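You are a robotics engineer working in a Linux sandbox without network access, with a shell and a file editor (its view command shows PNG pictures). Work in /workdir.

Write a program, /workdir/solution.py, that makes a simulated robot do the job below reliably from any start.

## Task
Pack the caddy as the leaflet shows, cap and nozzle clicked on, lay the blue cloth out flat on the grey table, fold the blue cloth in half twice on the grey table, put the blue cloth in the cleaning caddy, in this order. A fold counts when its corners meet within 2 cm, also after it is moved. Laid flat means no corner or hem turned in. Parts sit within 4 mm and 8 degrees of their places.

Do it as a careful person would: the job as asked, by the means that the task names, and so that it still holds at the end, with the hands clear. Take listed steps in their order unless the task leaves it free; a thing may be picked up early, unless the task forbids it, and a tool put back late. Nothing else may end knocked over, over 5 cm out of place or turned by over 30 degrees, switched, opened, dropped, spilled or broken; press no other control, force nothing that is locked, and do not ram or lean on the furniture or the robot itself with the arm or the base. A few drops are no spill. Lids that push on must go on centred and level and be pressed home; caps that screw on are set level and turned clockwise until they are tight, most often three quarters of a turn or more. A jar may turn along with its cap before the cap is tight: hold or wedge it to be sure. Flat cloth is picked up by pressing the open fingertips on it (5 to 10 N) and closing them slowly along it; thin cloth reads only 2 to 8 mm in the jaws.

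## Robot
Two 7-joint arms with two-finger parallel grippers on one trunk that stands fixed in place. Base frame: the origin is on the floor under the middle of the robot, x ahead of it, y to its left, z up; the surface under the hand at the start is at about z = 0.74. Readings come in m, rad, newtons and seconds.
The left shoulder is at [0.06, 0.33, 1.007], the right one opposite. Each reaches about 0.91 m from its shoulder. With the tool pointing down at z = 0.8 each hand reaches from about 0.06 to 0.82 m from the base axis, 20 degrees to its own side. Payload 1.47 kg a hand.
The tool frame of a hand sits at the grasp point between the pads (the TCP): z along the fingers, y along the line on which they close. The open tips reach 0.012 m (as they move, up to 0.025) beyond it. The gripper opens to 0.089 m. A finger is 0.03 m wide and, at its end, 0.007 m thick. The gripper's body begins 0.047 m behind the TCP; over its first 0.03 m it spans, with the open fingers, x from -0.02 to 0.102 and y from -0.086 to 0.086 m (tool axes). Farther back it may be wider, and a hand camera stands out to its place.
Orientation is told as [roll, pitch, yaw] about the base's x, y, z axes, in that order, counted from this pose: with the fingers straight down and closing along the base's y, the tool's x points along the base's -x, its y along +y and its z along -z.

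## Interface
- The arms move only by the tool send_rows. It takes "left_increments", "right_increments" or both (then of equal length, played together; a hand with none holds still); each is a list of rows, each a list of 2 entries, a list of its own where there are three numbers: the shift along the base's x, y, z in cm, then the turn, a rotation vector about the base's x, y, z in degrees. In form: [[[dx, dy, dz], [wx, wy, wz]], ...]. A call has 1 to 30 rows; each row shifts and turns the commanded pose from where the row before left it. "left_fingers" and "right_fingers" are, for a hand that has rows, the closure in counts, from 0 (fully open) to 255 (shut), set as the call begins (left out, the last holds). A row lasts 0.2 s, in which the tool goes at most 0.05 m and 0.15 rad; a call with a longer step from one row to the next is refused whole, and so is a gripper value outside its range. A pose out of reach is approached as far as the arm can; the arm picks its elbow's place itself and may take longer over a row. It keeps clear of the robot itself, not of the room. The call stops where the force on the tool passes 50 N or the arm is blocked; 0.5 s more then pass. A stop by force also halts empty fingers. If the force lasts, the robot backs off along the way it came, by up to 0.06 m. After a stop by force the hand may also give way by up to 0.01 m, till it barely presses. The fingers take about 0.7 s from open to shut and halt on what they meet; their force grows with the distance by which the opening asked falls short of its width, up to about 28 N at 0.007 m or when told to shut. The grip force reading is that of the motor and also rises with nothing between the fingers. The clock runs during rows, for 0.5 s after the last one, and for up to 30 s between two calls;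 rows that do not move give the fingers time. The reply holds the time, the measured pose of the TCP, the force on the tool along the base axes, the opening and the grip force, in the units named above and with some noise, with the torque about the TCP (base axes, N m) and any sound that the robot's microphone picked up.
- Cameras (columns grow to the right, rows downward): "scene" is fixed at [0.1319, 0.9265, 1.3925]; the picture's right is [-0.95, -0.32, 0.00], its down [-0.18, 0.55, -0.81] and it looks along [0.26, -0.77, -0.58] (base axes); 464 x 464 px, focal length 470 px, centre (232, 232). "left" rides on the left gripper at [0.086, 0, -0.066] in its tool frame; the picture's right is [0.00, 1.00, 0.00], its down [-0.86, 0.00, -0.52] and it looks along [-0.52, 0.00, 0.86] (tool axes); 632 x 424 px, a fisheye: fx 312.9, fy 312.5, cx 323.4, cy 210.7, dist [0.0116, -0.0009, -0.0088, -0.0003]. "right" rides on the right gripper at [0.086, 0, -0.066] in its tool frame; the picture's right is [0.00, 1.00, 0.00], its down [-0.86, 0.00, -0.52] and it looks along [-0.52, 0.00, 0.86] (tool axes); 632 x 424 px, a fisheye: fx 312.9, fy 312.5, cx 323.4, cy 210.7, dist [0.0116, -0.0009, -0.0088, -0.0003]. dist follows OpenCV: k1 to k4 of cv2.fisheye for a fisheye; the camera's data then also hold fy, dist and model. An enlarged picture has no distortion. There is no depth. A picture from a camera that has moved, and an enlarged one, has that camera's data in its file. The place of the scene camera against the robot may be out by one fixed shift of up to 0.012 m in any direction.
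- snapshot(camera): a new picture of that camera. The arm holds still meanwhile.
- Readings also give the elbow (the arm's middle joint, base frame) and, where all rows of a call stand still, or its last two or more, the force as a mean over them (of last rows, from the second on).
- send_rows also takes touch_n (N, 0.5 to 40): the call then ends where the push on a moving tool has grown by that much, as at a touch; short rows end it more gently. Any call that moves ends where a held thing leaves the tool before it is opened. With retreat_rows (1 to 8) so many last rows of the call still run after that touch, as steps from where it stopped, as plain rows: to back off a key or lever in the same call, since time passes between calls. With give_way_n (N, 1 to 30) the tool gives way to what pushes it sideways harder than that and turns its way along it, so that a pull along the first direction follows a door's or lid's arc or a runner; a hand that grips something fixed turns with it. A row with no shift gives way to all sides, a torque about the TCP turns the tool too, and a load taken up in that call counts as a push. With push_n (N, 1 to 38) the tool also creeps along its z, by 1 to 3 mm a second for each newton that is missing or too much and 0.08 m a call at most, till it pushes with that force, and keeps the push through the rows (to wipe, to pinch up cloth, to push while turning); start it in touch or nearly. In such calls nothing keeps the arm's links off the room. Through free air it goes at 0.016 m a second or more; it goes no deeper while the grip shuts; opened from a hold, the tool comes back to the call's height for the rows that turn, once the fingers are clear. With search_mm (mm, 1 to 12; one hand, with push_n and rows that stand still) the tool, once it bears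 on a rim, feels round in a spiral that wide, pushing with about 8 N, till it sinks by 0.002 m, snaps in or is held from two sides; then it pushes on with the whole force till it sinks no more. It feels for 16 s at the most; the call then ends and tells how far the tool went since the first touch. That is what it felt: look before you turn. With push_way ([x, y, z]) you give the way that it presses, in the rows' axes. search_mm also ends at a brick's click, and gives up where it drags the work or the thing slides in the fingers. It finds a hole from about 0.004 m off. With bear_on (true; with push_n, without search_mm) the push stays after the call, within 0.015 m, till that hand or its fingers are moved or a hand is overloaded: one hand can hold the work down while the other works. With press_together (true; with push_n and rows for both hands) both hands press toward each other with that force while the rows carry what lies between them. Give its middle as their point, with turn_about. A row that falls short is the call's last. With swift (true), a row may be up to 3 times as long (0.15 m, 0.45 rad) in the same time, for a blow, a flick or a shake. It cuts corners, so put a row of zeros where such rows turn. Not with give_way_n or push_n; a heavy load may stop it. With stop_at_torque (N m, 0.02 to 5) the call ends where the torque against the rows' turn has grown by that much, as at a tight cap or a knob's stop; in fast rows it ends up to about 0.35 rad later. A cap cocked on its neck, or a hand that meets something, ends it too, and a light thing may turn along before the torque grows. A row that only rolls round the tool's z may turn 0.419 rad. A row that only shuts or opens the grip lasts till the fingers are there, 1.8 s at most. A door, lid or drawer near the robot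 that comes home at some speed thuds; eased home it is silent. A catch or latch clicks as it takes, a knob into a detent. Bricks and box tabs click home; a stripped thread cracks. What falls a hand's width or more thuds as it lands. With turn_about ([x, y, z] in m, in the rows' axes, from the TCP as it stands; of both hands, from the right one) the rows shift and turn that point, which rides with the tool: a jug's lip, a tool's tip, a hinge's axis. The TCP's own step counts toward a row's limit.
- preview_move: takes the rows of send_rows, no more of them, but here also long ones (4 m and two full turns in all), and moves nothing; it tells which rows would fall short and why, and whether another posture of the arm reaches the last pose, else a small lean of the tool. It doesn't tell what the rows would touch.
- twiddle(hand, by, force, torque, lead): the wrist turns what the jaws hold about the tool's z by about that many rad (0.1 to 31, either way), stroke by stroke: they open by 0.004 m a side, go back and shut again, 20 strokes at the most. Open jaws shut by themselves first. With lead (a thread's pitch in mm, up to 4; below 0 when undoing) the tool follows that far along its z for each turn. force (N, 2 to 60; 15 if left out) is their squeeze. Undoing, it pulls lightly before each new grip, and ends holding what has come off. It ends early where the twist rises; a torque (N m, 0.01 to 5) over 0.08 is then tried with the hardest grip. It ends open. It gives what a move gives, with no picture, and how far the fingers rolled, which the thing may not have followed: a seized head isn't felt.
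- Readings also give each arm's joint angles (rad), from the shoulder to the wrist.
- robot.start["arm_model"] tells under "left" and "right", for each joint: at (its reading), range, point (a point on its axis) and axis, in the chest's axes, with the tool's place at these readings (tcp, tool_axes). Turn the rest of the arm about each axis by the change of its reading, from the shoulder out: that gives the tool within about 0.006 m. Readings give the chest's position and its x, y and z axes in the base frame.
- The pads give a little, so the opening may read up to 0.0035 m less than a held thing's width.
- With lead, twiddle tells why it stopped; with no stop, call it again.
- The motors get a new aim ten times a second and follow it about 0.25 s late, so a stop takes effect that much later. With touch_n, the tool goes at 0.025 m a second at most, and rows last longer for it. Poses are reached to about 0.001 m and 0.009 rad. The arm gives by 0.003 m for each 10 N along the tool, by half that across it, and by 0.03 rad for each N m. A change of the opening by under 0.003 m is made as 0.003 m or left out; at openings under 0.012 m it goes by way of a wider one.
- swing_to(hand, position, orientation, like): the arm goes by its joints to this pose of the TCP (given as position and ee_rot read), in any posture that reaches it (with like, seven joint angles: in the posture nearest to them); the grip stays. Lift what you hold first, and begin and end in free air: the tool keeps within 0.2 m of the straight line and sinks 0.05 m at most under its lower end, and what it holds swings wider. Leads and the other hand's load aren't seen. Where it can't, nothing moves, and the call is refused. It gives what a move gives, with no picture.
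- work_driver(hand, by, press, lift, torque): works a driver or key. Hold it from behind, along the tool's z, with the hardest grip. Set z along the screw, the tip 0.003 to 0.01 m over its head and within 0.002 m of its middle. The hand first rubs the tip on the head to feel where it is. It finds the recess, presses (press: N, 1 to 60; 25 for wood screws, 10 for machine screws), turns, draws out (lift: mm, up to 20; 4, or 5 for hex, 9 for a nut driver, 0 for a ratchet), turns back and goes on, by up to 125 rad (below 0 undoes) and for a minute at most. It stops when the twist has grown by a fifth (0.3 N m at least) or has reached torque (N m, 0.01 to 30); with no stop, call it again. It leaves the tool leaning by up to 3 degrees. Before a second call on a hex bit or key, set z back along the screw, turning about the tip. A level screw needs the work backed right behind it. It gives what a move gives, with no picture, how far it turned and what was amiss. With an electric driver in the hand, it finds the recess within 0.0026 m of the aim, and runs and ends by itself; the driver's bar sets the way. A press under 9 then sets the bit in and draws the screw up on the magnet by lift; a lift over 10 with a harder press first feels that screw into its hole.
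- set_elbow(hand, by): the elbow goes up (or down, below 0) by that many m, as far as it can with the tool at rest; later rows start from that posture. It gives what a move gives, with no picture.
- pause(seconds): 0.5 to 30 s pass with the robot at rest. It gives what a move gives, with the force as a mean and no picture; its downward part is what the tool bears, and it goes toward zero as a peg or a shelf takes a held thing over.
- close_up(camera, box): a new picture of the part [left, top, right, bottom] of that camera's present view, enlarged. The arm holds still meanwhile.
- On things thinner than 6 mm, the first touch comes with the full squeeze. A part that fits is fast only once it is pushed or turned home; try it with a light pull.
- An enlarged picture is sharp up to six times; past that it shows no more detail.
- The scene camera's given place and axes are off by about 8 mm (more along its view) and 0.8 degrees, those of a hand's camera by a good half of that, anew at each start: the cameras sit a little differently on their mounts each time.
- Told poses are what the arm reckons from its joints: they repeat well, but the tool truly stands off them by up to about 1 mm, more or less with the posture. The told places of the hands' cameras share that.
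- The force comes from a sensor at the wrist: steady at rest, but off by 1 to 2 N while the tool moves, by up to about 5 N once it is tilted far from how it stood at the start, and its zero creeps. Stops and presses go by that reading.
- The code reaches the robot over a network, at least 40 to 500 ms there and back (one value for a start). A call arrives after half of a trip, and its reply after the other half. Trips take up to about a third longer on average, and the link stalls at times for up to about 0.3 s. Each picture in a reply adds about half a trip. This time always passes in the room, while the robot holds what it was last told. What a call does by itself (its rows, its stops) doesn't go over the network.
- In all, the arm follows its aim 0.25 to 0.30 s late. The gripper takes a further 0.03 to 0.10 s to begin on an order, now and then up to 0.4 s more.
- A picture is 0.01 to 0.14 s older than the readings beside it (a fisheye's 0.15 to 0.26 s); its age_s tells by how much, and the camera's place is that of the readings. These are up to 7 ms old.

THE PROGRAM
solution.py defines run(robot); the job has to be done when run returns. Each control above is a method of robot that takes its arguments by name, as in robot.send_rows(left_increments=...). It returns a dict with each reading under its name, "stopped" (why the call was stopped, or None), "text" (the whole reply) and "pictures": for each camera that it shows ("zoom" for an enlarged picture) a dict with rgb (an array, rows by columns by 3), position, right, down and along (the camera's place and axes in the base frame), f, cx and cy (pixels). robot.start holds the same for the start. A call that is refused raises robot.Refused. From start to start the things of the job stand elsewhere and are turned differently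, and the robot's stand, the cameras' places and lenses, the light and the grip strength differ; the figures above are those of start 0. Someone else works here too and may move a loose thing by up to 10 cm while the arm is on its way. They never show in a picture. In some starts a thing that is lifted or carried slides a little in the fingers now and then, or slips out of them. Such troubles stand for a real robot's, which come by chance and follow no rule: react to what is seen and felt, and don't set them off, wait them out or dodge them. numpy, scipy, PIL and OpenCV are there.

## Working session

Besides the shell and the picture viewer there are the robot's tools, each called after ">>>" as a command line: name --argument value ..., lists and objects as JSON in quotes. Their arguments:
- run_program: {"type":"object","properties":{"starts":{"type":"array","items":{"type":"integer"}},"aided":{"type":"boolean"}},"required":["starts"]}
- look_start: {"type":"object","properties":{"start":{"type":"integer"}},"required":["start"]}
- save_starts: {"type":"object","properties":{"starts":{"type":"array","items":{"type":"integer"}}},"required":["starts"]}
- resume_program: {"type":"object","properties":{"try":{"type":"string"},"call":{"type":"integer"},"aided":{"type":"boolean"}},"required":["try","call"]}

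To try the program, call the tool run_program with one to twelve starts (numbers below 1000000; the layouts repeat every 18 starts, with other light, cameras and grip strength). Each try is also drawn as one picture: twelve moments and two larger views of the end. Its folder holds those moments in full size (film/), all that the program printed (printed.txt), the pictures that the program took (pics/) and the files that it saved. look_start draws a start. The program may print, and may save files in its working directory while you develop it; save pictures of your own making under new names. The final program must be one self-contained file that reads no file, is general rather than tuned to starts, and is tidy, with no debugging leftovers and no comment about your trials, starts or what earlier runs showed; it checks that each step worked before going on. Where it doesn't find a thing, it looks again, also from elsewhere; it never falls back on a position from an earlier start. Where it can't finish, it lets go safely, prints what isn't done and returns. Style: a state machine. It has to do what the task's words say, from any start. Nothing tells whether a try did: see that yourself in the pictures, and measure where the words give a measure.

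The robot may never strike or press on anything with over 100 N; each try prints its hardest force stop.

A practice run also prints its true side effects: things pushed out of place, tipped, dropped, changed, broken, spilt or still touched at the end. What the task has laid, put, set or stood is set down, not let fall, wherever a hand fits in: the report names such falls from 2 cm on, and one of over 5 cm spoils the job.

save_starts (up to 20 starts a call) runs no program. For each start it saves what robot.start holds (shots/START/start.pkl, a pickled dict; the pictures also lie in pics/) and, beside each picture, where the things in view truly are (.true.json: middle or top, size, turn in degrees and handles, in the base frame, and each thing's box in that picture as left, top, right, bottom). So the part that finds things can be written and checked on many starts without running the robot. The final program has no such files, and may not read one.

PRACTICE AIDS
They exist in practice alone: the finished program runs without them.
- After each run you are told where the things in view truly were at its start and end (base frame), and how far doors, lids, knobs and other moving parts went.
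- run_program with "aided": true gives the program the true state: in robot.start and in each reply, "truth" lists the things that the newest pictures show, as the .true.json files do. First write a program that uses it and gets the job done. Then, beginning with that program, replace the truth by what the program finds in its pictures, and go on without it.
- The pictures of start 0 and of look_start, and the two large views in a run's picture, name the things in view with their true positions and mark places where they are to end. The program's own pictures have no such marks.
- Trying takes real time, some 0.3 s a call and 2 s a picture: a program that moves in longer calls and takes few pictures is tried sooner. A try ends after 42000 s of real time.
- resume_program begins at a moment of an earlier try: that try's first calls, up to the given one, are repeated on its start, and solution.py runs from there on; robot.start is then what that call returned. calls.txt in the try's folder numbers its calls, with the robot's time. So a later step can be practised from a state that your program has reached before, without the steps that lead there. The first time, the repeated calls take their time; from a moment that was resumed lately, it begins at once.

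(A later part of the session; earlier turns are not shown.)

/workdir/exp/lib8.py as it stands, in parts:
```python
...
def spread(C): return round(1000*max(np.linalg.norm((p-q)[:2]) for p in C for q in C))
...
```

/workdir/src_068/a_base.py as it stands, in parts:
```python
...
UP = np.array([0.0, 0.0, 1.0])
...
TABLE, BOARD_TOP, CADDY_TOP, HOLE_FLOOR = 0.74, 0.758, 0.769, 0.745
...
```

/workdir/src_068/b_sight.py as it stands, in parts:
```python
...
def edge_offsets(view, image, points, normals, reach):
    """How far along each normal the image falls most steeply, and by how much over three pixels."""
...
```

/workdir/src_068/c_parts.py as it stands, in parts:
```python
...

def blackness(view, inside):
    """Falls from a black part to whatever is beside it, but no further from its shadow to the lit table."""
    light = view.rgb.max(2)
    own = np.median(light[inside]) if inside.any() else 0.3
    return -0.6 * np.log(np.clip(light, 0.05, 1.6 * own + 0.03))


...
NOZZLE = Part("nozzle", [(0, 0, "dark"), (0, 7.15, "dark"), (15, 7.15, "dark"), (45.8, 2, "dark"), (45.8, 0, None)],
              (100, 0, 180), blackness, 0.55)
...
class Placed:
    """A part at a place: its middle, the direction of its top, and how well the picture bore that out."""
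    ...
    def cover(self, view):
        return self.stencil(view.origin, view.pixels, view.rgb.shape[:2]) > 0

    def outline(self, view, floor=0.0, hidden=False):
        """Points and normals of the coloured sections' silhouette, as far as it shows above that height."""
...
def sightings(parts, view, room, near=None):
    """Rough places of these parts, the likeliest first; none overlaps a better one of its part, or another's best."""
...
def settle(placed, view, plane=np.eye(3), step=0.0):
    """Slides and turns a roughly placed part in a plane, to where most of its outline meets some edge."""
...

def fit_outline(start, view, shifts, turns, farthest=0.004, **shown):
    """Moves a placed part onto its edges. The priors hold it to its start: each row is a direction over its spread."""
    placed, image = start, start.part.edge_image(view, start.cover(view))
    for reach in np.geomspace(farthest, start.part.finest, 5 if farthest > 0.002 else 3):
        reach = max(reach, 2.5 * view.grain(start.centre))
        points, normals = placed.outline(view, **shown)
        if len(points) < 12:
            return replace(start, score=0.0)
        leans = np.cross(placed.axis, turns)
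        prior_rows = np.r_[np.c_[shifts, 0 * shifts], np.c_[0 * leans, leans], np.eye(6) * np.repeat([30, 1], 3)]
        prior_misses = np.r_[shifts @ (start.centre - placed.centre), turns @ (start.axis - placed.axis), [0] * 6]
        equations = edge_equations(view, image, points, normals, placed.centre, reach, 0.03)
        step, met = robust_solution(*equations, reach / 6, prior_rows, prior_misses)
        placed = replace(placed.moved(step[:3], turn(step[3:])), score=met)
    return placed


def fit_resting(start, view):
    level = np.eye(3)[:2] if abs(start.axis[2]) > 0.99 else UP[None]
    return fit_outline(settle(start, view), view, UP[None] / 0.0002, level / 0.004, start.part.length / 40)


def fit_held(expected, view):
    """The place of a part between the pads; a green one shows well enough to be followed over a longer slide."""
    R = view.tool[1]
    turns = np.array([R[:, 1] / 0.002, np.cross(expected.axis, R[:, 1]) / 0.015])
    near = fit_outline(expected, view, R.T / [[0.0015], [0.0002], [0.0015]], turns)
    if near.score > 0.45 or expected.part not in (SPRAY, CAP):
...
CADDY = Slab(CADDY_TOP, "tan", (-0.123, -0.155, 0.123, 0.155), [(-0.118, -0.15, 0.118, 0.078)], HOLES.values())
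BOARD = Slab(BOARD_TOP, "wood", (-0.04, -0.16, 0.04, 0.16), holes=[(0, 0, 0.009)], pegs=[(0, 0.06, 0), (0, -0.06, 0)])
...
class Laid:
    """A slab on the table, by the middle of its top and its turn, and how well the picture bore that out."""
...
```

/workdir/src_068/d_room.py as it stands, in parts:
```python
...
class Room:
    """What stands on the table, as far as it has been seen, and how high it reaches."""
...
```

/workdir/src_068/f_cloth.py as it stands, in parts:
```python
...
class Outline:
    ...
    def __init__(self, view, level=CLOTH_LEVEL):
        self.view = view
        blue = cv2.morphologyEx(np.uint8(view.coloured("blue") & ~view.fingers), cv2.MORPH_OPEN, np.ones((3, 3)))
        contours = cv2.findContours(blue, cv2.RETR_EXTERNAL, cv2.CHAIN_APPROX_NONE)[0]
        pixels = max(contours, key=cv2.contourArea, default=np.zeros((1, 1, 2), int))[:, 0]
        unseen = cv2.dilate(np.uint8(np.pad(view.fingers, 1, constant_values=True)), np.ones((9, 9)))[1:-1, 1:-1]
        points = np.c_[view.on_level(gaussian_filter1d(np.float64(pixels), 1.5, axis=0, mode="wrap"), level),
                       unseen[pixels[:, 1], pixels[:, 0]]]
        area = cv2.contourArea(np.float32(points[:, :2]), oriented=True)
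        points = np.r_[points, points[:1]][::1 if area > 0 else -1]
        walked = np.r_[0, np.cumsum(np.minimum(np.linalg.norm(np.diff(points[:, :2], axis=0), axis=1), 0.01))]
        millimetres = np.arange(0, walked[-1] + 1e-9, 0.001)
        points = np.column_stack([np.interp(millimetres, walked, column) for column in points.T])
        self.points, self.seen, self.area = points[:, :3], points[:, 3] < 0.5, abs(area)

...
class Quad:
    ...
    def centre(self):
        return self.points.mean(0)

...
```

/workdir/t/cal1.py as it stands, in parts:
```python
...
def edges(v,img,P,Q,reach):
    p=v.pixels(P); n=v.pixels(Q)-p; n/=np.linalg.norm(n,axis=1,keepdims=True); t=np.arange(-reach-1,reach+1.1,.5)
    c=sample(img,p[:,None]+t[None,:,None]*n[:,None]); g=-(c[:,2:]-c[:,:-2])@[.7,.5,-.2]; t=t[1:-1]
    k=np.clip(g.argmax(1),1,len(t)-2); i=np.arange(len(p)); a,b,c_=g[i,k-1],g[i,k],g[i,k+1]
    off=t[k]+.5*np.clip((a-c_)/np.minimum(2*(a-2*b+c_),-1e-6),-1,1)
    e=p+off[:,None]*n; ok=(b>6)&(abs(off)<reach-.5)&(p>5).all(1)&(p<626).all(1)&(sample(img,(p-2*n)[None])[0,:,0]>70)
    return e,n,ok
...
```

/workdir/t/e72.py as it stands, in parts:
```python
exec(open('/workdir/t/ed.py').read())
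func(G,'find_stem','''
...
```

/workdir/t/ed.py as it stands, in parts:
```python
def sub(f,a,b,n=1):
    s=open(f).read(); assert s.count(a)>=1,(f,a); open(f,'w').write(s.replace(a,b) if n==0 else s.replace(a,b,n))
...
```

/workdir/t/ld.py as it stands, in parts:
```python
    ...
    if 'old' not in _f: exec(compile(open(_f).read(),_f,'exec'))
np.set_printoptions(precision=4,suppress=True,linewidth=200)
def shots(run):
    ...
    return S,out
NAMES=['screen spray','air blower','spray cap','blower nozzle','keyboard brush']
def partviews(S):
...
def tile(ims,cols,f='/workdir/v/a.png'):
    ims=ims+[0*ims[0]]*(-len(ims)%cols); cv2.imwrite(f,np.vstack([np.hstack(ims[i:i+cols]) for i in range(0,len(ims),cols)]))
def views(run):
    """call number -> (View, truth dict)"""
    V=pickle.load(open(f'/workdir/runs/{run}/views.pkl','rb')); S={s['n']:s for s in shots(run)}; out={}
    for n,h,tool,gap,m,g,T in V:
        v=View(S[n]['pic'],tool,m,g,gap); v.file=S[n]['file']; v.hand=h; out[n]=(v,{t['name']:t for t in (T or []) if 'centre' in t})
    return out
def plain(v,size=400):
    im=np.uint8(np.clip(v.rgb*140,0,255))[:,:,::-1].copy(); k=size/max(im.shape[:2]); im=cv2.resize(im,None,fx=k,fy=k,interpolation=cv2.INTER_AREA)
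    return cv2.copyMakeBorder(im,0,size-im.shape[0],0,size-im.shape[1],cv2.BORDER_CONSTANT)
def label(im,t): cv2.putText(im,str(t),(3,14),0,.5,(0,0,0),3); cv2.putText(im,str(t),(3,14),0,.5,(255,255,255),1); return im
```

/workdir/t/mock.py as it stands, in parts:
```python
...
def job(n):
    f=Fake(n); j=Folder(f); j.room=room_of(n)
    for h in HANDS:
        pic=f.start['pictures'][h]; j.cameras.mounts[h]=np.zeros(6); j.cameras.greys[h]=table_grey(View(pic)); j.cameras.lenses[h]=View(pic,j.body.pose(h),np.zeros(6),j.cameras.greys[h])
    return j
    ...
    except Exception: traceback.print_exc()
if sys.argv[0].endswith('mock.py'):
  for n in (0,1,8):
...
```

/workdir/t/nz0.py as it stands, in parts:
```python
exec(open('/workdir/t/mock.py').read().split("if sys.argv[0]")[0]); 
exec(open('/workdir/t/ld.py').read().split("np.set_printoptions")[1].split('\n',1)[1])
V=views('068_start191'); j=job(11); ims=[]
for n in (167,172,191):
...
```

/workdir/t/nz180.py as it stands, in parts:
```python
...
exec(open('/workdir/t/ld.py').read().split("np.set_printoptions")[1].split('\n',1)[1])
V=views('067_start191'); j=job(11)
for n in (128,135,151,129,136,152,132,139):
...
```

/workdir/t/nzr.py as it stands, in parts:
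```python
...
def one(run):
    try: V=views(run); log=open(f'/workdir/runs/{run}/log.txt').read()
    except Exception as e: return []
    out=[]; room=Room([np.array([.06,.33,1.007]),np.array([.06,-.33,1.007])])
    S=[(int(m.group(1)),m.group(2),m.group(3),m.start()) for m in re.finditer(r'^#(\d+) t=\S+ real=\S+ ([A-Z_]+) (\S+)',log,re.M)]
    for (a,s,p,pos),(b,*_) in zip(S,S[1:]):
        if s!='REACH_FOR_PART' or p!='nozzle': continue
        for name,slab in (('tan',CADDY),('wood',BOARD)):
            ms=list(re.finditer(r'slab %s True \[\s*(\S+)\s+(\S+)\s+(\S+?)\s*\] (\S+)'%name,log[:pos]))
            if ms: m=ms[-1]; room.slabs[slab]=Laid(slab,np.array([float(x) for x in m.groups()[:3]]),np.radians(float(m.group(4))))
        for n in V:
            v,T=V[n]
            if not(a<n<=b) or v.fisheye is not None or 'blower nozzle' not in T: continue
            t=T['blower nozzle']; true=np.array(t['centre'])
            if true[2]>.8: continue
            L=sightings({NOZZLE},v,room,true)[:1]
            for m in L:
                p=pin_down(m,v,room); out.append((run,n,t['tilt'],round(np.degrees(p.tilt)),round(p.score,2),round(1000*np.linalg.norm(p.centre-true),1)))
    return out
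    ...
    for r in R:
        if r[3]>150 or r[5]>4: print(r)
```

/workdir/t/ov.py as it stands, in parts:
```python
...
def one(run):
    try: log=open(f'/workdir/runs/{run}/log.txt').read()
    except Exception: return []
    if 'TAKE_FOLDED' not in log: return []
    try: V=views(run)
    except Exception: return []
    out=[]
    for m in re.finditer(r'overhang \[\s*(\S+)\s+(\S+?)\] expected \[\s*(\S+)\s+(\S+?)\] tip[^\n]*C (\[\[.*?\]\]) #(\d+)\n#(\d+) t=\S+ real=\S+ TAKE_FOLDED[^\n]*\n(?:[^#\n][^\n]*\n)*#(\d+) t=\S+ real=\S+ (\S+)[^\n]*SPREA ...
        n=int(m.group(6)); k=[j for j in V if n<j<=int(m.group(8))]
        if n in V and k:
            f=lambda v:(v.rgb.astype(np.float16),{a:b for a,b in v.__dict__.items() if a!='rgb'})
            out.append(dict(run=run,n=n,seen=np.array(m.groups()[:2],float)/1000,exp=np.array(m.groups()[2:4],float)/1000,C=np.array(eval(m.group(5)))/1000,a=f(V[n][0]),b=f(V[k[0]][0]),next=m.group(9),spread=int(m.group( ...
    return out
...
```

```bash
cd /workdir && cat > t/nz0b.py <<'E'
exec(open('/workdir/t/mock.py').read().split("if sys.argv[0]")[0]); 
exec(open('/workdir/t/ld.py').read().split("np.set_printoptions")[1].split('\n',1)[1])
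j=job(11)
for run,ns in (('068_start191',(167,172,191)),('067_start191',(128,135,151))):
  V=views(run)
  for n in ns:
    v,T=V[n]; t=T['blower nozzle']; true=np.array(t['centre'])
    p=Placed(NOZZLE,np.array([*true[:2],TABLE+NOZZLE.length/2]),UP*(1 if t['tilt']<90 else -1))
    P,N=p.outline(v); off,fall=edge_offsets(v,blackness(v,p.cover(v)),P,N,.0015)
    print(n,t['tilt'],np.round(off*1000,1).tolist())
    for fin in (.0009,.0013,.0016,.002):
        NOZZLE.finest=fin
        L=sightings({NOZZLE},v,j.room,true); out=[]
        for m in L[:2]:
            kinds={}
            for q in m: kinds.setdefault((round(q.tilt,2),q.axis[:2]@m[0].axis[:2]>=0),q)
            out.append([(round(np.degrees(q.tilt)),round(float(q.score),2),round(fit_resting(q,v).score,2),round(1000*np.linalg.norm(fit_resting(q,v).centre-true),1)) for q in kinds.values() if q.score>m[0].score-.35])
        print('   ',fin,str(out).replace('np.float64',''))
E
python3 t/nz0b.py
```

```text
167 0 [-0.8, -0.6, -0.6, -0.6, -1.0, -0.6, 0.2, 0.2, 0.2, -0.4, -0.7, -0.7, -0.1, 0.2, 0.2, 0.2, -0.9, -0.7, -1.3, -0.5, -1.1, -0.5, -0.9, -0.4, -0.8, -0.3, -0.5, -0.2, -0.3, -0.2, -0.1, -0.0, -1.1, -0.9, -1.4, -1.4]
    0.0009 [[(100, 0.83, 0.24, (22.7)), (0, 0.82, 0.36, (0.3)), (100, 0.72, 0.24, (17.1)), (180, 0.67, 0.12, (13.9))], [(100, 0.79, 0.24, (62.6)), (100, 0.68, 0.28, (67.0))]]
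    0.0013 [[(100, 0.83, 0.33, (22.7)), (0, 0.82, 0.42, (0.3)), (100, 0.72, 0.34, (17.2)), (180, 0.67, 0.17, (14.1))], [(100, 0.79, 0.24, (62.6)), (100, 0.68, 0.32, (67.0))]]
    0.0016 [[(100, 0.83, 0.36, (22.7)), (0, 0.82, 0.47, (0.3)), (100, 0.72, 0.33, (17.2)), (180, 0.67, 0.15, (13.8))], [(100, 0.79, 0.27, (62.6)), (100, 0.68, 0.33, (67.0))]]
    0.002 [[(100, 0.83, 0.38, (22.7)), (0, 0.82, 0.64, (0.3)), (100, 0.72, 0.33, (17.2)), (180, 0.67, 0.21, (13.9))], [(100, 0.79, 0.27, (62.6)), (100, 0.68, 0.33, (67.4))]]
172 0 [-1.0, -0.8, -0.5, -0.7, -0.4, -0.6, 0.2, 0.2, 0.2, 0.2, -0.8, -1.0, -0.7, -0.0, 0.2, 0.1, -0.8, -1.3, -0.7, -1.1, -0.5, -1.1, -0.4, -1.0, -0.4, -0.4, -0.3, -0.4, -0.3, -0.3, 0.0, -0.0, -0.9, -1.1, -1.4, -1.4]
    0.0009 [[(0, 0.83, 0.33, (0.2)), (100, 0.8, 0.29, (22.8)), (180, 0.67, 0.1, (8.5))], [(100, 0.8, 0.38, (59.8)), (100, 0.66, 0.26, (68.8))]]
    0.0013 [[(0, 0.83, 0.5, (0.2)), (100, 0.8, 0.36, (22.8)), (180, 0.67, 0.14, (8.5))], [(100, 0.8, 0.43, (59.8)), (100, 0.66, 0.35, (67.6))]]
    0.0016 [[(0, 0.83, 0.53, (0.3)), (100, 0.8, 0.38, (22.8)), (180, 0.67, 0.14, (9.2))], [(100, 0.8, 0.45, (59.8)), (100, 0.66, 0.39, (67.3))]]
    0.002 [[(0, 0.83, 0.58, (0.3)), (100, 0.8, 0.43, (22.8)), (180, 0.67, 0.24, (8.9))], [(100, 0.8, 0.53, (59.8)), (100, 0.66, 0.43, (67.4))]]
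191 0 [-0.9, -0.4, -0.6, -0.7, -0.7, -0.4, 0.1, 0.1, 0.0, -0.7, -0.9, -0.3, 0.2, 0.2, 0.2, 0.1, -1.1, -0.6, -1.1, -0.5, -0.9, -0.5, -0.8, -0.5, -0.6, -0.3, -0.5, -0.1, -0.4, -0.1, -0.1, 0.0, -1.2, -0.8, -0.6, -0.1]
    0.0009 [[(0, 0.8, 0.33, (0.2)), (100, 0.78, 0.31, (22.7)), (180, 0.63, 0.21, (8.2))], [(100, 0.76, 0.19, (60.2)), (100, 0.6, 0.29, (64.6))]]
    0.0013 [[(0, 0.8, 0.42, (0.2)), (100, 0.78, 0.33, (22.7)), (180, 0.63, 0.2, (8.2))], [(100, 0.76, 0.24, (60.2)), (100, 0.6, 0.37, (65.3))]]
    0.0016 [[(0, 0.8, 0.56, (0.2)), (100, 0.78, 0.36, (22.8)), (180, 0.63, 0.26, (8.6))], [(100, 0.76, 0.23, (60.1)), (100, 0.6, 0.33, (65.2))]]
    0.002 [[(0, 0.8, 0.64, (0.2)), (100, 0.78, 0.33, (22.8)), (180, 0.63, 0.23, (8.2))], [(100, 0.76, 0.3, (59.5)), (100, 0.6, 0.35, (65.1))]]
128 180 [0.5, 0.3, 0.3, 0.2, -0.1, -0.6, -1.0, -1.3, -1.5, -1.5, -1.5, -1.4, -1.1, -0.7, -0.3, 0.1, 1.3, 1.3, 1.5, 1.2, 1.4, 1.2, 1.2, 1.1, 0.2, 0.4, 0.1, 0.3, 0.9, 1.1, -0.6]
    0.0009 [[(180, 0.71, 0.79, (1.7)), (0, 0.59, 0.33, (6.2)), (100, 0.53, 0.23, (17.5)), (100, 0.52, 0.14, (23.8))]]
    0.0013 [[(180, 0.71, 0.82, (1.7)), (0, 0.59, 0.48, (6.0)), (100, 0.53, 0.26, (17.5)), (100, 0.52, 0.22, (23.2))]]
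    0.0016 [[(180, 0.71, 0.89, (1.7)), (0, 0.59, 0.55, (6.0)), (100, 0.53, 0.26, (17.5)), (100, 0.52, 0.18, (23.4))]]
    0.002 [[(180, 0.71, 0.5, (2.1)), (0, 0.59, 0.61, (5.9)), (100, 0.53, 0.26, (17.5)), (100, 0.52, 0.25, (23.0))]]
135 180 [-0.6, 0.6, -0.1, -1.0, -0.3, -1.2, -0.5, -1.5, -1.5, -1.4, -1.2, -1.1, -1.1, -1.2, -1.4, -1.5, 0.2, 0.1, 1.0, 0.2, -0.9, 0.2, -0.6, 0.3, -0.7, 0.3, -0.8, 0.2, -0.9, -0.1, -0.9, 0.2, -0.9, 0.2, -0.9, -0.4, -1.3, 0.0, -0.2]
    0.0009 [[(180, 0.72, 0.4, (1.0)), (100, 0.67, 0.27, (18.0)), (0, 0.58, 0.39, (14.9)), (100, 0.57, 0.21, (33.6))]]
    0.0013 [[(180, 0.72, 0.47, (1.0)), (100, 0.67, 0.27, (18.0)), (0, 0.58, 0.42, (15.0)), (100, 0.57, 0.25, (33.6))]]
    0.0016 [[(180, 0.72, 0.47, (1.0)), (100, 0.67, 0.3, (17.9)), (0, 0.58, 0.42, (15.1)), (100, 0.57, 0.29, (33.7))]]
    0.002 [[(180, 0.72, 0.52, (1.0)), (100, 0.67, 0.27, (17.9)), (0, 0.58, 0.52, (15.1)), (100, 0.57, 0.35, (32.5))]]
151 180 [-0.7, 0.4, -0.6, 0.2, -0.5, 0.0, -0.4, 0.0, 0.4, 0.8, -1.0, -0.8, -0.7, -0.7, -0.9, -1.2, -1.5, -0.5, -0.0, -0.8, -0.0, -0.8, -0.1, -0.9, -0.2, 0.7, -0.3, -0.1, -0.3, -0.6, -0.1, -0.4, -0.7]
    0.0009 [[(180, 0.84, 0.68, (1.5)), (100, 0.63, 0.21, (17.6)), (100, 0.63, 0.25, (27.1)), (0, 0.62, 0.3, (10.1))]]
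    0.0013 [[(180, 0.84, 0.83, (1.5)), (100, 0.63, 0.26, (17.6)), (100, 0.63, 0.29, (27.1)), (0, 0.62, 0.34, (10.1))]]
    0.0016 [[(180, 0.84, 0.92, (1.5)), (100, 0.63, 0.23, (17.6)), (100, 0.63, 0.31, (27.0)), (0, 0.62, 0.38, (10.0))]]
    0.002 [[(180, 0.84, 0.74, (1.3)), (100, 0.63, 0.28, (17.6)), (100, 0.63, 0.37, (26.9)), (0, 0.62, 0.47, (10.5))]]
```

```bash
cd /workdir && cat > t/nz0c.py <<'E'
exec(open('/workdir/t/mock.py').read().split("if sys.argv[0]")[0]); 
exec(open('/workdir/t/ld.py').read().split("np.set_printoptions")[1].split('\n',1)[1])
j=job(11)
def mk(k,c):
    def f(view, inside):
        light = view.rgb.max(2)
        own = np.median(light[inside]) if inside.any() else 0.3
        return -0.6 * np.log(np.clip(light, 0.05, k * own + c))
    return f
for run,ns in (('068_start191',(167,172,191)),('067_start191',(128,135,151))):
  V=views(run)
  for n in ns:
    v,T=V[n]; t=T['blower nozzle']; true=np.array(t['centre']); print(n,t['tilt'])
    L=sightings({NOZZLE},v,j.room,true)
    for name,f in (('1.6',mk(1.6,.03)),('2.5',mk(2.5,.05)),('4',mk(4,.05)),('lin',lambda v,i:-v.rgb.max(2))):
        NOZZLE.edge_image=f; out=[]
        for m in L[:2]:
            kinds={}
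            for q in m: kinds.setdefault((round(q.tilt,2),q.axis[:2]@m[0].axis[:2]>=0),q)
            out.append([(round(np.degrees(q.tilt)),round(fit_resting(q,v).score,2),round(1000*np.linalg.norm(fit_resting(q,v).centre-true),1)) for q in kinds.values() if q.score>m[0].score-.35])
        print('   ',name,str(out).replace('np.float64',''))
E
python3 t/nz0c.py
```

```text
167 0
    1.6 [[(100, 0.24, (22.7)), (0, 0.36, (0.3)), (100, 0.24, (17.1)), (180, 0.12, (13.9))], [(100, 0.24, (62.6)), (100, 0.28, (67.0))]]
    2.5 [[(100, 0.68, (22.7)), (0, 0.92, (0.3)), (100, 0.3, (17.2)), (180, 0.29, (17.3))], [(100, 0.29, (57.7)), (100, 0.31, (65.1))]]
    4 [[(100, 0.69, (23.1)), (0, 0.58, (0.3)), (100, 0.29, (17.2)), (180, 0.31, (18.3))], [(100, 0.29, (57.7)), (100, 0.27, (65.8))]]
    lin [[(100, 0.47, (20.1)), (0, 0.56, (0.3)), (100, 0.26, (17.2)), (180, 0.26, (18.3))], [(100, 0.25, (57.6)), (100, 0.27, (65.4))]]
172 0
    1.6 [[(0, 0.33, (0.2)), (100, 0.29, (22.8)), (180, 0.1, (8.5))], [(100, 0.38, (59.8)), (100, 0.26, (68.8))]]
    2.5 [[(0, 0.97, (0.2)), (100, 0.65, (22.8)), (180, 0.17, (9.0))], [(100, 0.4, (60.3)), (100, 0.32, (70.5))]]
    4 [[(0, 0.61, (0.2)), (100, 0.6, (23.1)), (180, 0.26, (9.2))], [(100, 0.15, (58.5)), (100, 0.3, (71.5))]]
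    lin [[(0, 0.61, (0.3)), (100, 0.62, (23.2)), (180, 0.2, (11.0))], [(100, 0.38, (61.1)), (100, 0.29, (71.4))]]
191 0
    1.6 [[(0, 0.33, (0.2)), (100, 0.31, (22.7)), (180, 0.21, (8.2))], [(100, 0.19, (60.2)), (100, 0.29, (64.6))]]
    2.5 [[(0, 0.97, (0.2)), (100, 0.62, (22.8)), (180, 0.25, (8.9))], [(100, 0.24, (57.9)), (100, 0.29, (65.1))]]
    4 [[(0, 0.64, (0.2)), (100, 0.62, (22.9)), (180, 0.11, (13.8))], [(100, 0.11, (57.9)), (100, 0.35, (65.3))]]
    lin [[(0, 0.64, (0.2)), (100, 0.6, (23.0)), (180, 0.23, (14.7))], [(100, 0.12, (57.8)), (100, 0.32, (65.4))]]
128 180
    1.6 [[(180, 0.79, (1.7)), (0, 0.33, (6.2)), (100, 0.23, (17.5)), (100, 0.14, (23.8))]]
    2.5 [[(180, 0.61, (1.6)), (0, 0.3, (3.9)), (100, 0.14, (17.8)), (100, 0.2, (28.5))]]
    4 [[(180, 0.61, (1.6)), (0, 0.3, (3.9)), (100, 0.14, (17.8)), (100, 0.2, (28.5))]]
    lin [[(180, 0.58, (1.6)), (0, 0.33, (5.9)), (100, 0.22, (17.7)), (100, 0.15, (21.9))]]
135 180
    1.6 [[(180, 0.4, (1.0)), (100, 0.27, (18.0)), (0, 0.39, (14.9)), (100, 0.21, (33.6))]]
    2.5 [[(180, 0.72, (0.6)), (100, 0.27, (18.1)), (0, 0.27, (12.8)), (100, 0.27, (35.3))]]
    4 [[(180, 0.69, (0.6)), (100, 0.27, (18.1)), (0, 0.33, (12.8)), (100, 0.2, (35.0))]]
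    lin [[(180, 0.67, (0.7)), (100, 0.22, (18.1)), (0, 0.22, (12.7)), (100, 0.18, (34.6))]]
151 180
    1.6 [[(180, 0.68, (1.5)), (100, 0.21, (17.6)), (100, 0.25, (27.1)), (0, 0.3, (10.1))]]
    2.5 [[(180, 0.59, (1.6)), (100, 0.17, (17.8)), (100, 0.21, (27.0)), (0, 0.3, (9.5))]]
    4 [[(180, 0.59, (1.6)), (100, 0.17, (17.8)), (100, 0.21, (27.0)), (0, 0.3, (9.5))]]
    lin [[(180, 0.55, (1.6)), (100, 0.16, (18.0)), (100, 0.21, (27.1)), (0, 0.18, (10.7))]]
```

```bash
cd /workdir && cat t/ed.py && head -20 src/a_base.py && python3 - <<'E'
exec(open('/workdir/t/ed.py').read())
f='/workdir/src/c_parts.py'
sub(f,'''def blackness(view, inside):
    """Falls from a black part to whatever is beside it, but no further from its shadow to the lit table."""
    light = view.rgb.max(2)
    own = np.median(light[inside]) if inside.any() else 0.3
    return -0.6 * np.log(np.clip(light, 0.05, 1.6 * own + 0.03))
''','''def blackness(view, inside, span=1.6):
    """Falls from a black part to whatever is beside it, but no further from its shadow to the lit table."""
    light = view.rgb.max(2)
    own = np.median(light[inside]) if inside.any() else 0.3
    return -0.6 * np.log(np.clip(light, 0.05, span * (own + 0.01875)))
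''')
sub(f,'''def fit_outline(start, view, shifts, turns, farthest=0.004, **shown):
    """Moves a placed part onto its edges. The priors hold it to its start: each row is a direction over its spread."""
    placed, image = start, start.part.edge_image(view, start.cover(view))
''','''def fit_outline(start, view, shifts, turns, farthest=0.004, image=None, **shown):
    """Moves a placed part onto its edges. The priors hold it to its start: each row is a direction over its spread."""
    placed, image = start, start.part.edge_image(view, start.cover(view)) if image is None else image
''')
sub(f,'''def fit_resting(start, view):
    level = np.eye(3)[:2] if abs(start.axis[2]) > 0.99 else UP[None]
    return fit_outline(settle(start, view), view, UP[None] / 0.0002, level / 0.004, start.part.length / 40)
''','''def fit_resting(start, view):
    """A standing nozzle shines along its sides, so it is also tried on the edges that lie beyond that sheen."""
    stands = abs(start.axis[2]) > 0.99
    bounds = UP[None] / 0.0002, (np.eye(3)[:2] if stands else UP[None]) / 0.004, start.part.length / 40
    fit = fit_outline(settle(start, view), view, *bounds)
    if not stands or start.part is not NOZZLE:
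        return fit
    outer = fit_outline(fit, view, *bounds, blackness(view, fit.cover(view), 2.5))
    return replace(outer, score=outer.score - 0.15) if outer.score - 0.15 > fit.score else fit
''')
E
sed -i 's/(own + 0.01875)/(own + 0.019)/' src/c_parts.py; python3 t/nz0.py | cut -c1-60,250-; python3 t/nz180.py | head -3; sed -i 's/if r\[3\]>150 or r\[5\]>4: print(r)/if r[3]>150 or r[3]<30 or r[5]>4: print(r)/' t/nzr.py; time python3 t/nzr.py | tail -40
```

```text
def sub(f,a,b,n=1):
    s=open(f).read(); assert s.count(a)>=1,(f,a); open(f,'w').write(s.replace(a,b) if n==0 else s.replace(a,b,n))
def func(f,name,new):
    """replace a def (method or function) by new text"""
    import re
    s=open(f).read(); m=re.search(r'^( *)def %s\('%name,s,re.M); assert m,(f,name); ind=len(m.group(1)); lines=s[m.start():].split('\n'); k=1
    while k<len(lines) and (not lines[k].strip() or len(lines[k])-len(lines[k].lstrip())>ind): k+=1
    while not lines[k-1].strip(): k-=1
    open(f,'w').write(s[:m.start()]+new.strip('\n')+'\n'+'\n'.join(lines[k:]))
A,B,C,D,E,F,G,H=['/workdir/src/'+n+'.py' for n in('a_base','b_sight','c_parts','d_room','e_plan','f_cloth','g_pack','h_fold')]
"""Packs the cleaning caddy, lays the blue cloth out flat, folds it twice and puts it in the caddy.

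The job is a state machine: each state is a method of Packer or Folder that acts, checks the outcome with the hands'
cameras or by feel, and returns the next state. Lengths are in metres and angles in radians unless told otherwise;
a pose is a pair (p, R) of the TCP's place and the tool's axes in the base frame.
"""
from collections import Counter
from contextlib import suppress
from dataclasses import dataclass, replace
from functools import cached_property
from itertools import product

import cv2
import numpy as np
from scipy.ndimage import gaussian_filter1d, maximum_filter1d
from scipy.spatial.transform import Rotation

HANDS = ("left", "right")
SIDE = {"left": 1, "right": -1}
UP = np.array([0.0, 0.0, 1.0])
167 [ 0.515 -0.116  0.763] [[([-12.0, -0.0, -17.0], 100, np.(0.68)), ([-56.0, 3.0, -17.0], 100, np.float64(0.68))]] [([0.2, -0.1, -0.1], 0, 0.79), ([-64.2, -8.1, -17.1], 100, 0.28)]
   from truth [ 0.2 -0.1 -0.1] 0.7944444179534912
172 [ 0.515 -0.116  0.763] [[([4.0, -2.0, -0.0], 0, np.float1)), ([-64.0, -9.0, -17.0], 100, np.float64(0.66))]] [([0.2, -0.0, -0.1], 0, 0.81), ([-57.2, 4.2, -17.1], 100, 0.37)]
   from truth [ 0.2 -0.  -0.1] 0.8133545279502868
191 [ 0.515 -0.116  0.763] [[([4.0, 1.0, -0.0], 0, np.float63)), ([-62.0, -7.0, -17.0], 100, np.float64(0.6))]] [([0.2, -0.0, -0.1], 0, 0.82), ([-62.0, -6.8, -17.1], 100, 0.29)]
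   from truth [ 0.2 -0.  -0.1] 0.8222222089767456
128 [([2.0, -1.0, -0.0], 180, np.float64(0.71))] [([0.7, -1.5, -0.1], 180, 0.75)]
135 [([2.0, 2.0, -0.0], 180, np.float64(0.72))] [([-0.1, -0.9, -0.1], 180, 0.64)]
151 [([1.0, -2.0, -0.0], 180, np.float64(0.84))] [([0.4, -1.4, -0.1], 180, 0.68)]
138
('061_start138', 108, 100, 0, 0.35, np.float64(22.8))
('062_start147', 94, 100, 100, 0.33, np.float64(35.4))
('062_start152', 117, 100, 0, 0.56, np.float64(22.3))
('062_start156', 101, 100, 72, 0.35, np.float64(32.3))
('063_start168', 132, 100, 100, 0.85, np.float64(5.9))
('063_start168', 195, 100, 100, 0.74, np.float64(4.2))
('067_start178', 101, 101, 100, 0.42, np.float64(8.6))
('067_start189', 92, 72, 72, 0.28, np.float64(4.8))
('067_start191', 128, 180, 180, 0.75, np.float64(1.7))
('067_start191', 135, 180, 180, 0.64, np.float64(1.0))
('067_start191', 151, 180, 180, 0.68, np.float64(1.5))
('068_start191', 167, 0, 0, 0.79, np.float64(0.3))
('068_start191', 172, 0, 0, 0.81, np.float64(0.2))
('068_start191', 191, 0, 0, 0.82, np.float64(0.2))
('068_start192', 104, 100, 100, 0.21, np.float64(42.8))
('068_start196', 101, 100, 100, 0.4, np.float64(7.5))
real	1m22.098s
user	2m20.900s
sys	0m9.494s
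```

```bash
cd /workdir && cat > t/nz0d.py <<'E'
exec(open('/workdir/t/ld.py').read())
import re
ims=[]
for run,n in (('061_start138',108),('062_start152',117),('062_start147',94),('062_start156',101),('068_start192',104),('068_start196',101)):
    V=views(run); log=open(f'/workdir/runs/{run}/log.txt').read(); room=Room([np.array([.06,.33,1.007]),np.array([.06,-.33,1.007])])
    pos=[m.start() for m in re.finditer(r'^#(\d+) t=',log,re.M) if int(m.group(1))<n][-1]
    for name,slab in (('tan',CADDY),('wood',BOARD)):
        ms=list(re.finditer(r'slab %s True \[\s*(\S+)\s+(\S+)\s+(\S+?)\s*\] (\S+)'%name,log[:pos]))
        if ms: m=ms[-1]; room.slabs[slab]=Laid(slab,np.array([float(x) for x in m.groups()[:3]]),np.radians(float(m.group(4))))
    v,T=V[n]; true=np.array(T['blower nozzle']['centre']); out=[]
    for m in sightings({NOZZLE},v,room,true)[:3]:
        kinds={}
        for q in m: kinds.setdefault((round(q.tilt,2),round(q.centre[2],3),q.axis[:2]@m[0].axis[:2]>=0),q)
        out.append([(round(np.degrees(q.tilt)),round(float(q.score),2),round(f.score,2),round(1000*np.linalg.norm(f.centre-true),1)) for q in kinds.values() if q.score>m[0].score-.35 for f in [fit_resting(q,v)]])
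    print(run,n,str(out).replace('np.float64',''))
    ims.append(label(plain(v),f'{run}:{n}'))
tile(ims,3)
E
python3 t/nz0d.py
```

```text
061_start138 108 [[(100, 0.4, 0.12, (24.9)), (100, 0.41, 0.11, (31.7)), (100, 0.35, 0.12, (39.6)), (100, 0.35, 0.15, (33.0)), (72, 0.35, 0.18, (34.3)), (72, 0.3, 0.5, (8.3)), (180, 0.2, 0.23, (41.8)), (180, 0.15, 0.24, (17.3)), (0, 0.14, 0.31, (35.2)), (0, 0.1, 0.35, (22.8))], [(100, 0.4, 0.61, (18.0)), (100, 0.36, 0.35, (39.7)), (72, 0.33, 0.52, (7.9)), (100, 0.32, 0.96, (1.4)), (100, 0.3, 0.34, (32.1)), (72, 0.29, 0.34, (35.1)), (180, 0.22, 0.23, (41.4)), (0, 0.12, 0.31, (35.2)), (180, 0.11, 0.24, (17.5))]]
062_start152 117 [[(0, 0.66, 0.56, (22.3)), (72, 0.66, 0.4, (10.7)), (100, 0.57, 0.4, (5.3)), (180, 0.53, 0.17, (26.2))]]
062_start147 94 [[(100, 0.42, 0.32, (38.6)), (72, 0.42, 0.12, (31.8)), (100, 0.4, 0.28, (32.2)), (100, 0.4, 0.33, (35.4)), (180, 0.3, 0.15, (46.4)), (100, 0.26, 0.31, (25.8)), (72, 0.25, 0.31, (28.6)), (180, 0.13, 0.25, (33.0)), (0, 0.09, 0.23, (17.6))]]
062_start156 101 [[(100, 0.46, 0.17, (33.7)), (100, 0.48, 0.16, (40.7)), (72, 0.46, 0.35, (32.3)), (100, 0.44, 0.6, (18.3)), (100, 0.43, 0.1, (24.9)), (72, 0.36, 0.49, (8.1)), (180, 0.34, 0.19, (54.4)), (180, 0.32, 0.15, (41.5)), (0, 0.22, 0.25, (49.3)), (0, 0.18, 0.16, (36.3))]]
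068_start192 104 [[(100, 0.52, 0.21, (42.8)), (100, 0.51, 0.09, (23.9)), (100, 0.53, 0.09, (37.0)), (100, 0.51, 0.12, (31.8)), (72, 0.48, 0.3, (46.0)), (180, 0.44, 0.13, (52.1)), (180, 0.41, 0.14, (41.3)), (72, 0.39, 0.33, (20.8)), (0, 0.34, 0.19, (49.0)), (0, 0.23, 0.12, (35.1))]]
068_start196 101 [[(100, 0.49, 0.3, (8.9)), (180, 0.44, 0.16, (23.7)), (100, 0.43, 0.3, (18.5)), (72, 0.41, 0.28, (13.9)), (100, 0.4, 0.4, (7.5)), (0, 0.37, 0.3, (19.0)), (100, 0.32, 0.31, (27.3)), (72, 0.28, 0.35, (31.8))], [(100, 0.41, 0.36, (34.5)), (72, 0.4, 0.38, (33.9)), (100, 0.39, 0.37, (40.7)), (100, 0.36, 0.21, (11.9)), (100, 0.33, 0.28, (20.5)), (72, 0.32, 0.26, (16.4)), (180, 0.21, 0.0, (57.8)), (0, 0.19, 0.0, (54.1))], [(100, 0.36, 0.45, (64.4)), (100, 0.34, 0.46, (49.3)), (72, 0.32, 0.31, (57.7)), (72, 0.3, 0.29, (66.1)), (100, 0.29, 0.28, (75.8)), (100, 0.28, 0.29, (57.3)), (180, 0.23, 0.24, (66.0)), (180, 0.22, 0.19, (70.0)), (0, 0.22, 0.15, (74.4)), (0, 0.21, 0.12, (81.0))]]
```

View /workdir/v/a.png

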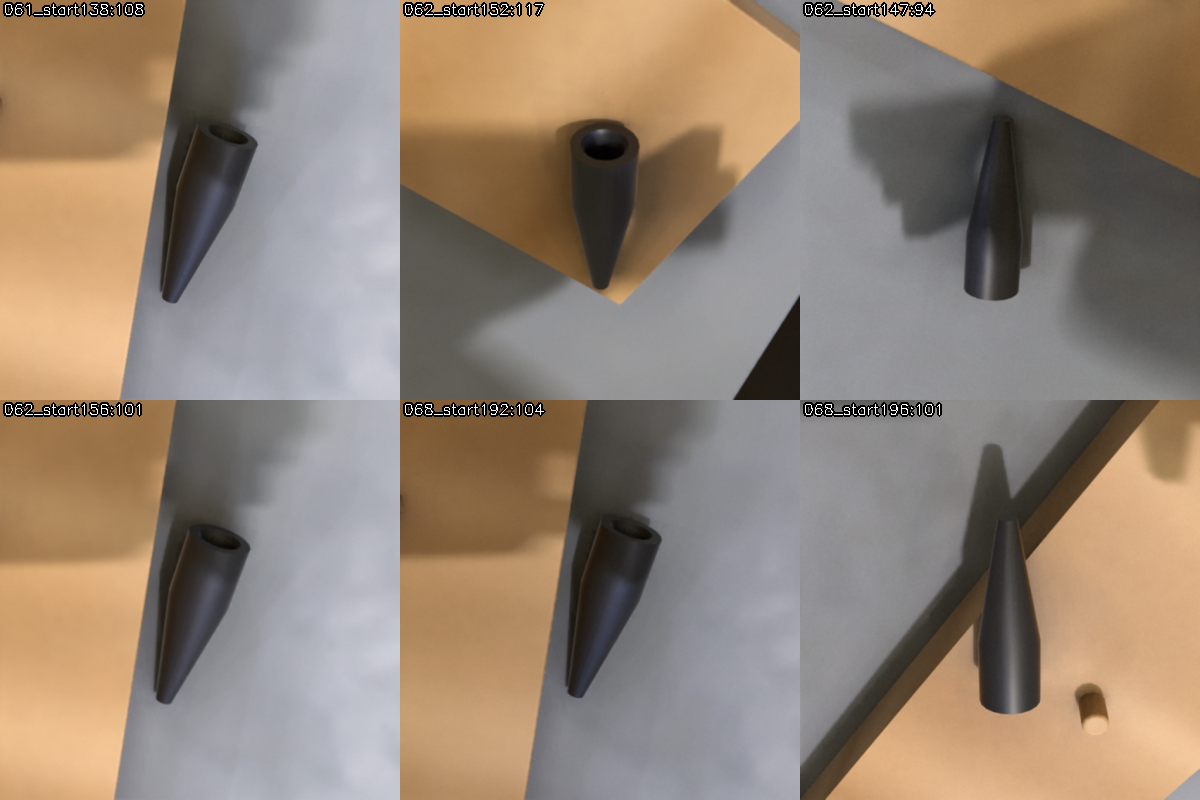

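```bash
cd /workdir && sed -i 's/outer.score - 0.15) if outer.score - 0.15 > fit.score/outer.score - 0.22) if outer.score - 0.22 > fit.score/' src/c_parts.py && python3 t/nz0d.py | sed -n 2p; python3 t/nz180.py | head -3; python3 t/nz0.py | grep truth; grep -n "nozzle" runs/068_start198/log.txt | tail -12 | cut -c1-220
```

```text
062_start152 117 [[(0, 0.66, 0.56, (22.3)), (72, 0.66, 0.4, (10.7)), (100, 0.57, 0.4, (5.3)), (180, 0.53, 0.17, (26.2))]]
128 [([2.0, -1.0, -0.0], 180, np.float64(0.71))] [([0.7, -1.5, -0.1], 180, 0.75)]
135 [([2.0, 2.0, -0.0], 180, np.float64(0.72))] [([-0.1, -0.9, -0.1], 180, 0.57)]
151 [([1.0, -2.0, -0.0], 180, np.float64(0.84))] [([0.4, -1.4, -0.1], 180, 0.68)]
   from truth [ 0.2 -0.1 -0.1] 0.7244444179534912
   from truth [ 0.2 -0.  -0.1] 0.7433545279502869
   from truth [ 0.2 -0.  -0.1] 0.7522222089767456
119:#105 t=234.6 real=306 SET_PART_DOWN nozzle | l [0.577  0.1343 0.8129] gap 14.3
122:#109 t=241.8 real=315 REACH_FOR_PART nozzle | l [0.5773 0.135  0.8429] gap 34.4
124:      see nozzle s0.92 [0.5658 0.1401 0.7459] t100.0 ERR[-1.2  0.1 -0.1] T100
126:#113 t=255.8 real=328 GRASP_PART nozzle | r [0.5195 0.1677 0.8061] gap 88.7
127:#116 t=261.8 real=334 CARRY_PART nozzle | r [0.5648 0.1416 0.7692] gap 14.3
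129:#119 t=272.3 real=352 AIM_PART nozzle | r [ 0.403  -0.2963  0.9243] gap 14.3
130:      held nominal nozzle s1.00 [ 0.3867 -0.3128  0.9266] t0.3 ERR[ 0.7 -0.8  0.6] T1 | fit nozzle s0.42 [ 0.3867 -0.3129  0.9251] t0.3 ERR[ 0.7 -0.9 -0.9] T1 d_tool [1.  0.  1.1] dang 0.0
131:#120 t=272.3 real=354 SEAT_PART nozzle | r [ 0.403  -0.2963  0.9243] gap 14.3
142:#130 t=288.1 real=381 CHECK_SEAT nozzle | r [ 0.4034 -0.2943  0.9013] gap 34.4
143:      seated True nozzle s0.84 [ 0.3536 -0.345   0.8512] t1.0 ERR[-2.4 -3.  -2.8] T7 off [-1.6  0.1 -0.4]
144:#132 t=289.5 real=383 NOTE_PACKED nozzle | r [ 0.4038 -0.2944  0.9021] gap 88.7
145:#132 t=289.5 real=383 NEXT_PART nozzle | r [ 0.4038 -0.2944  0.9021] gap 88.7
```

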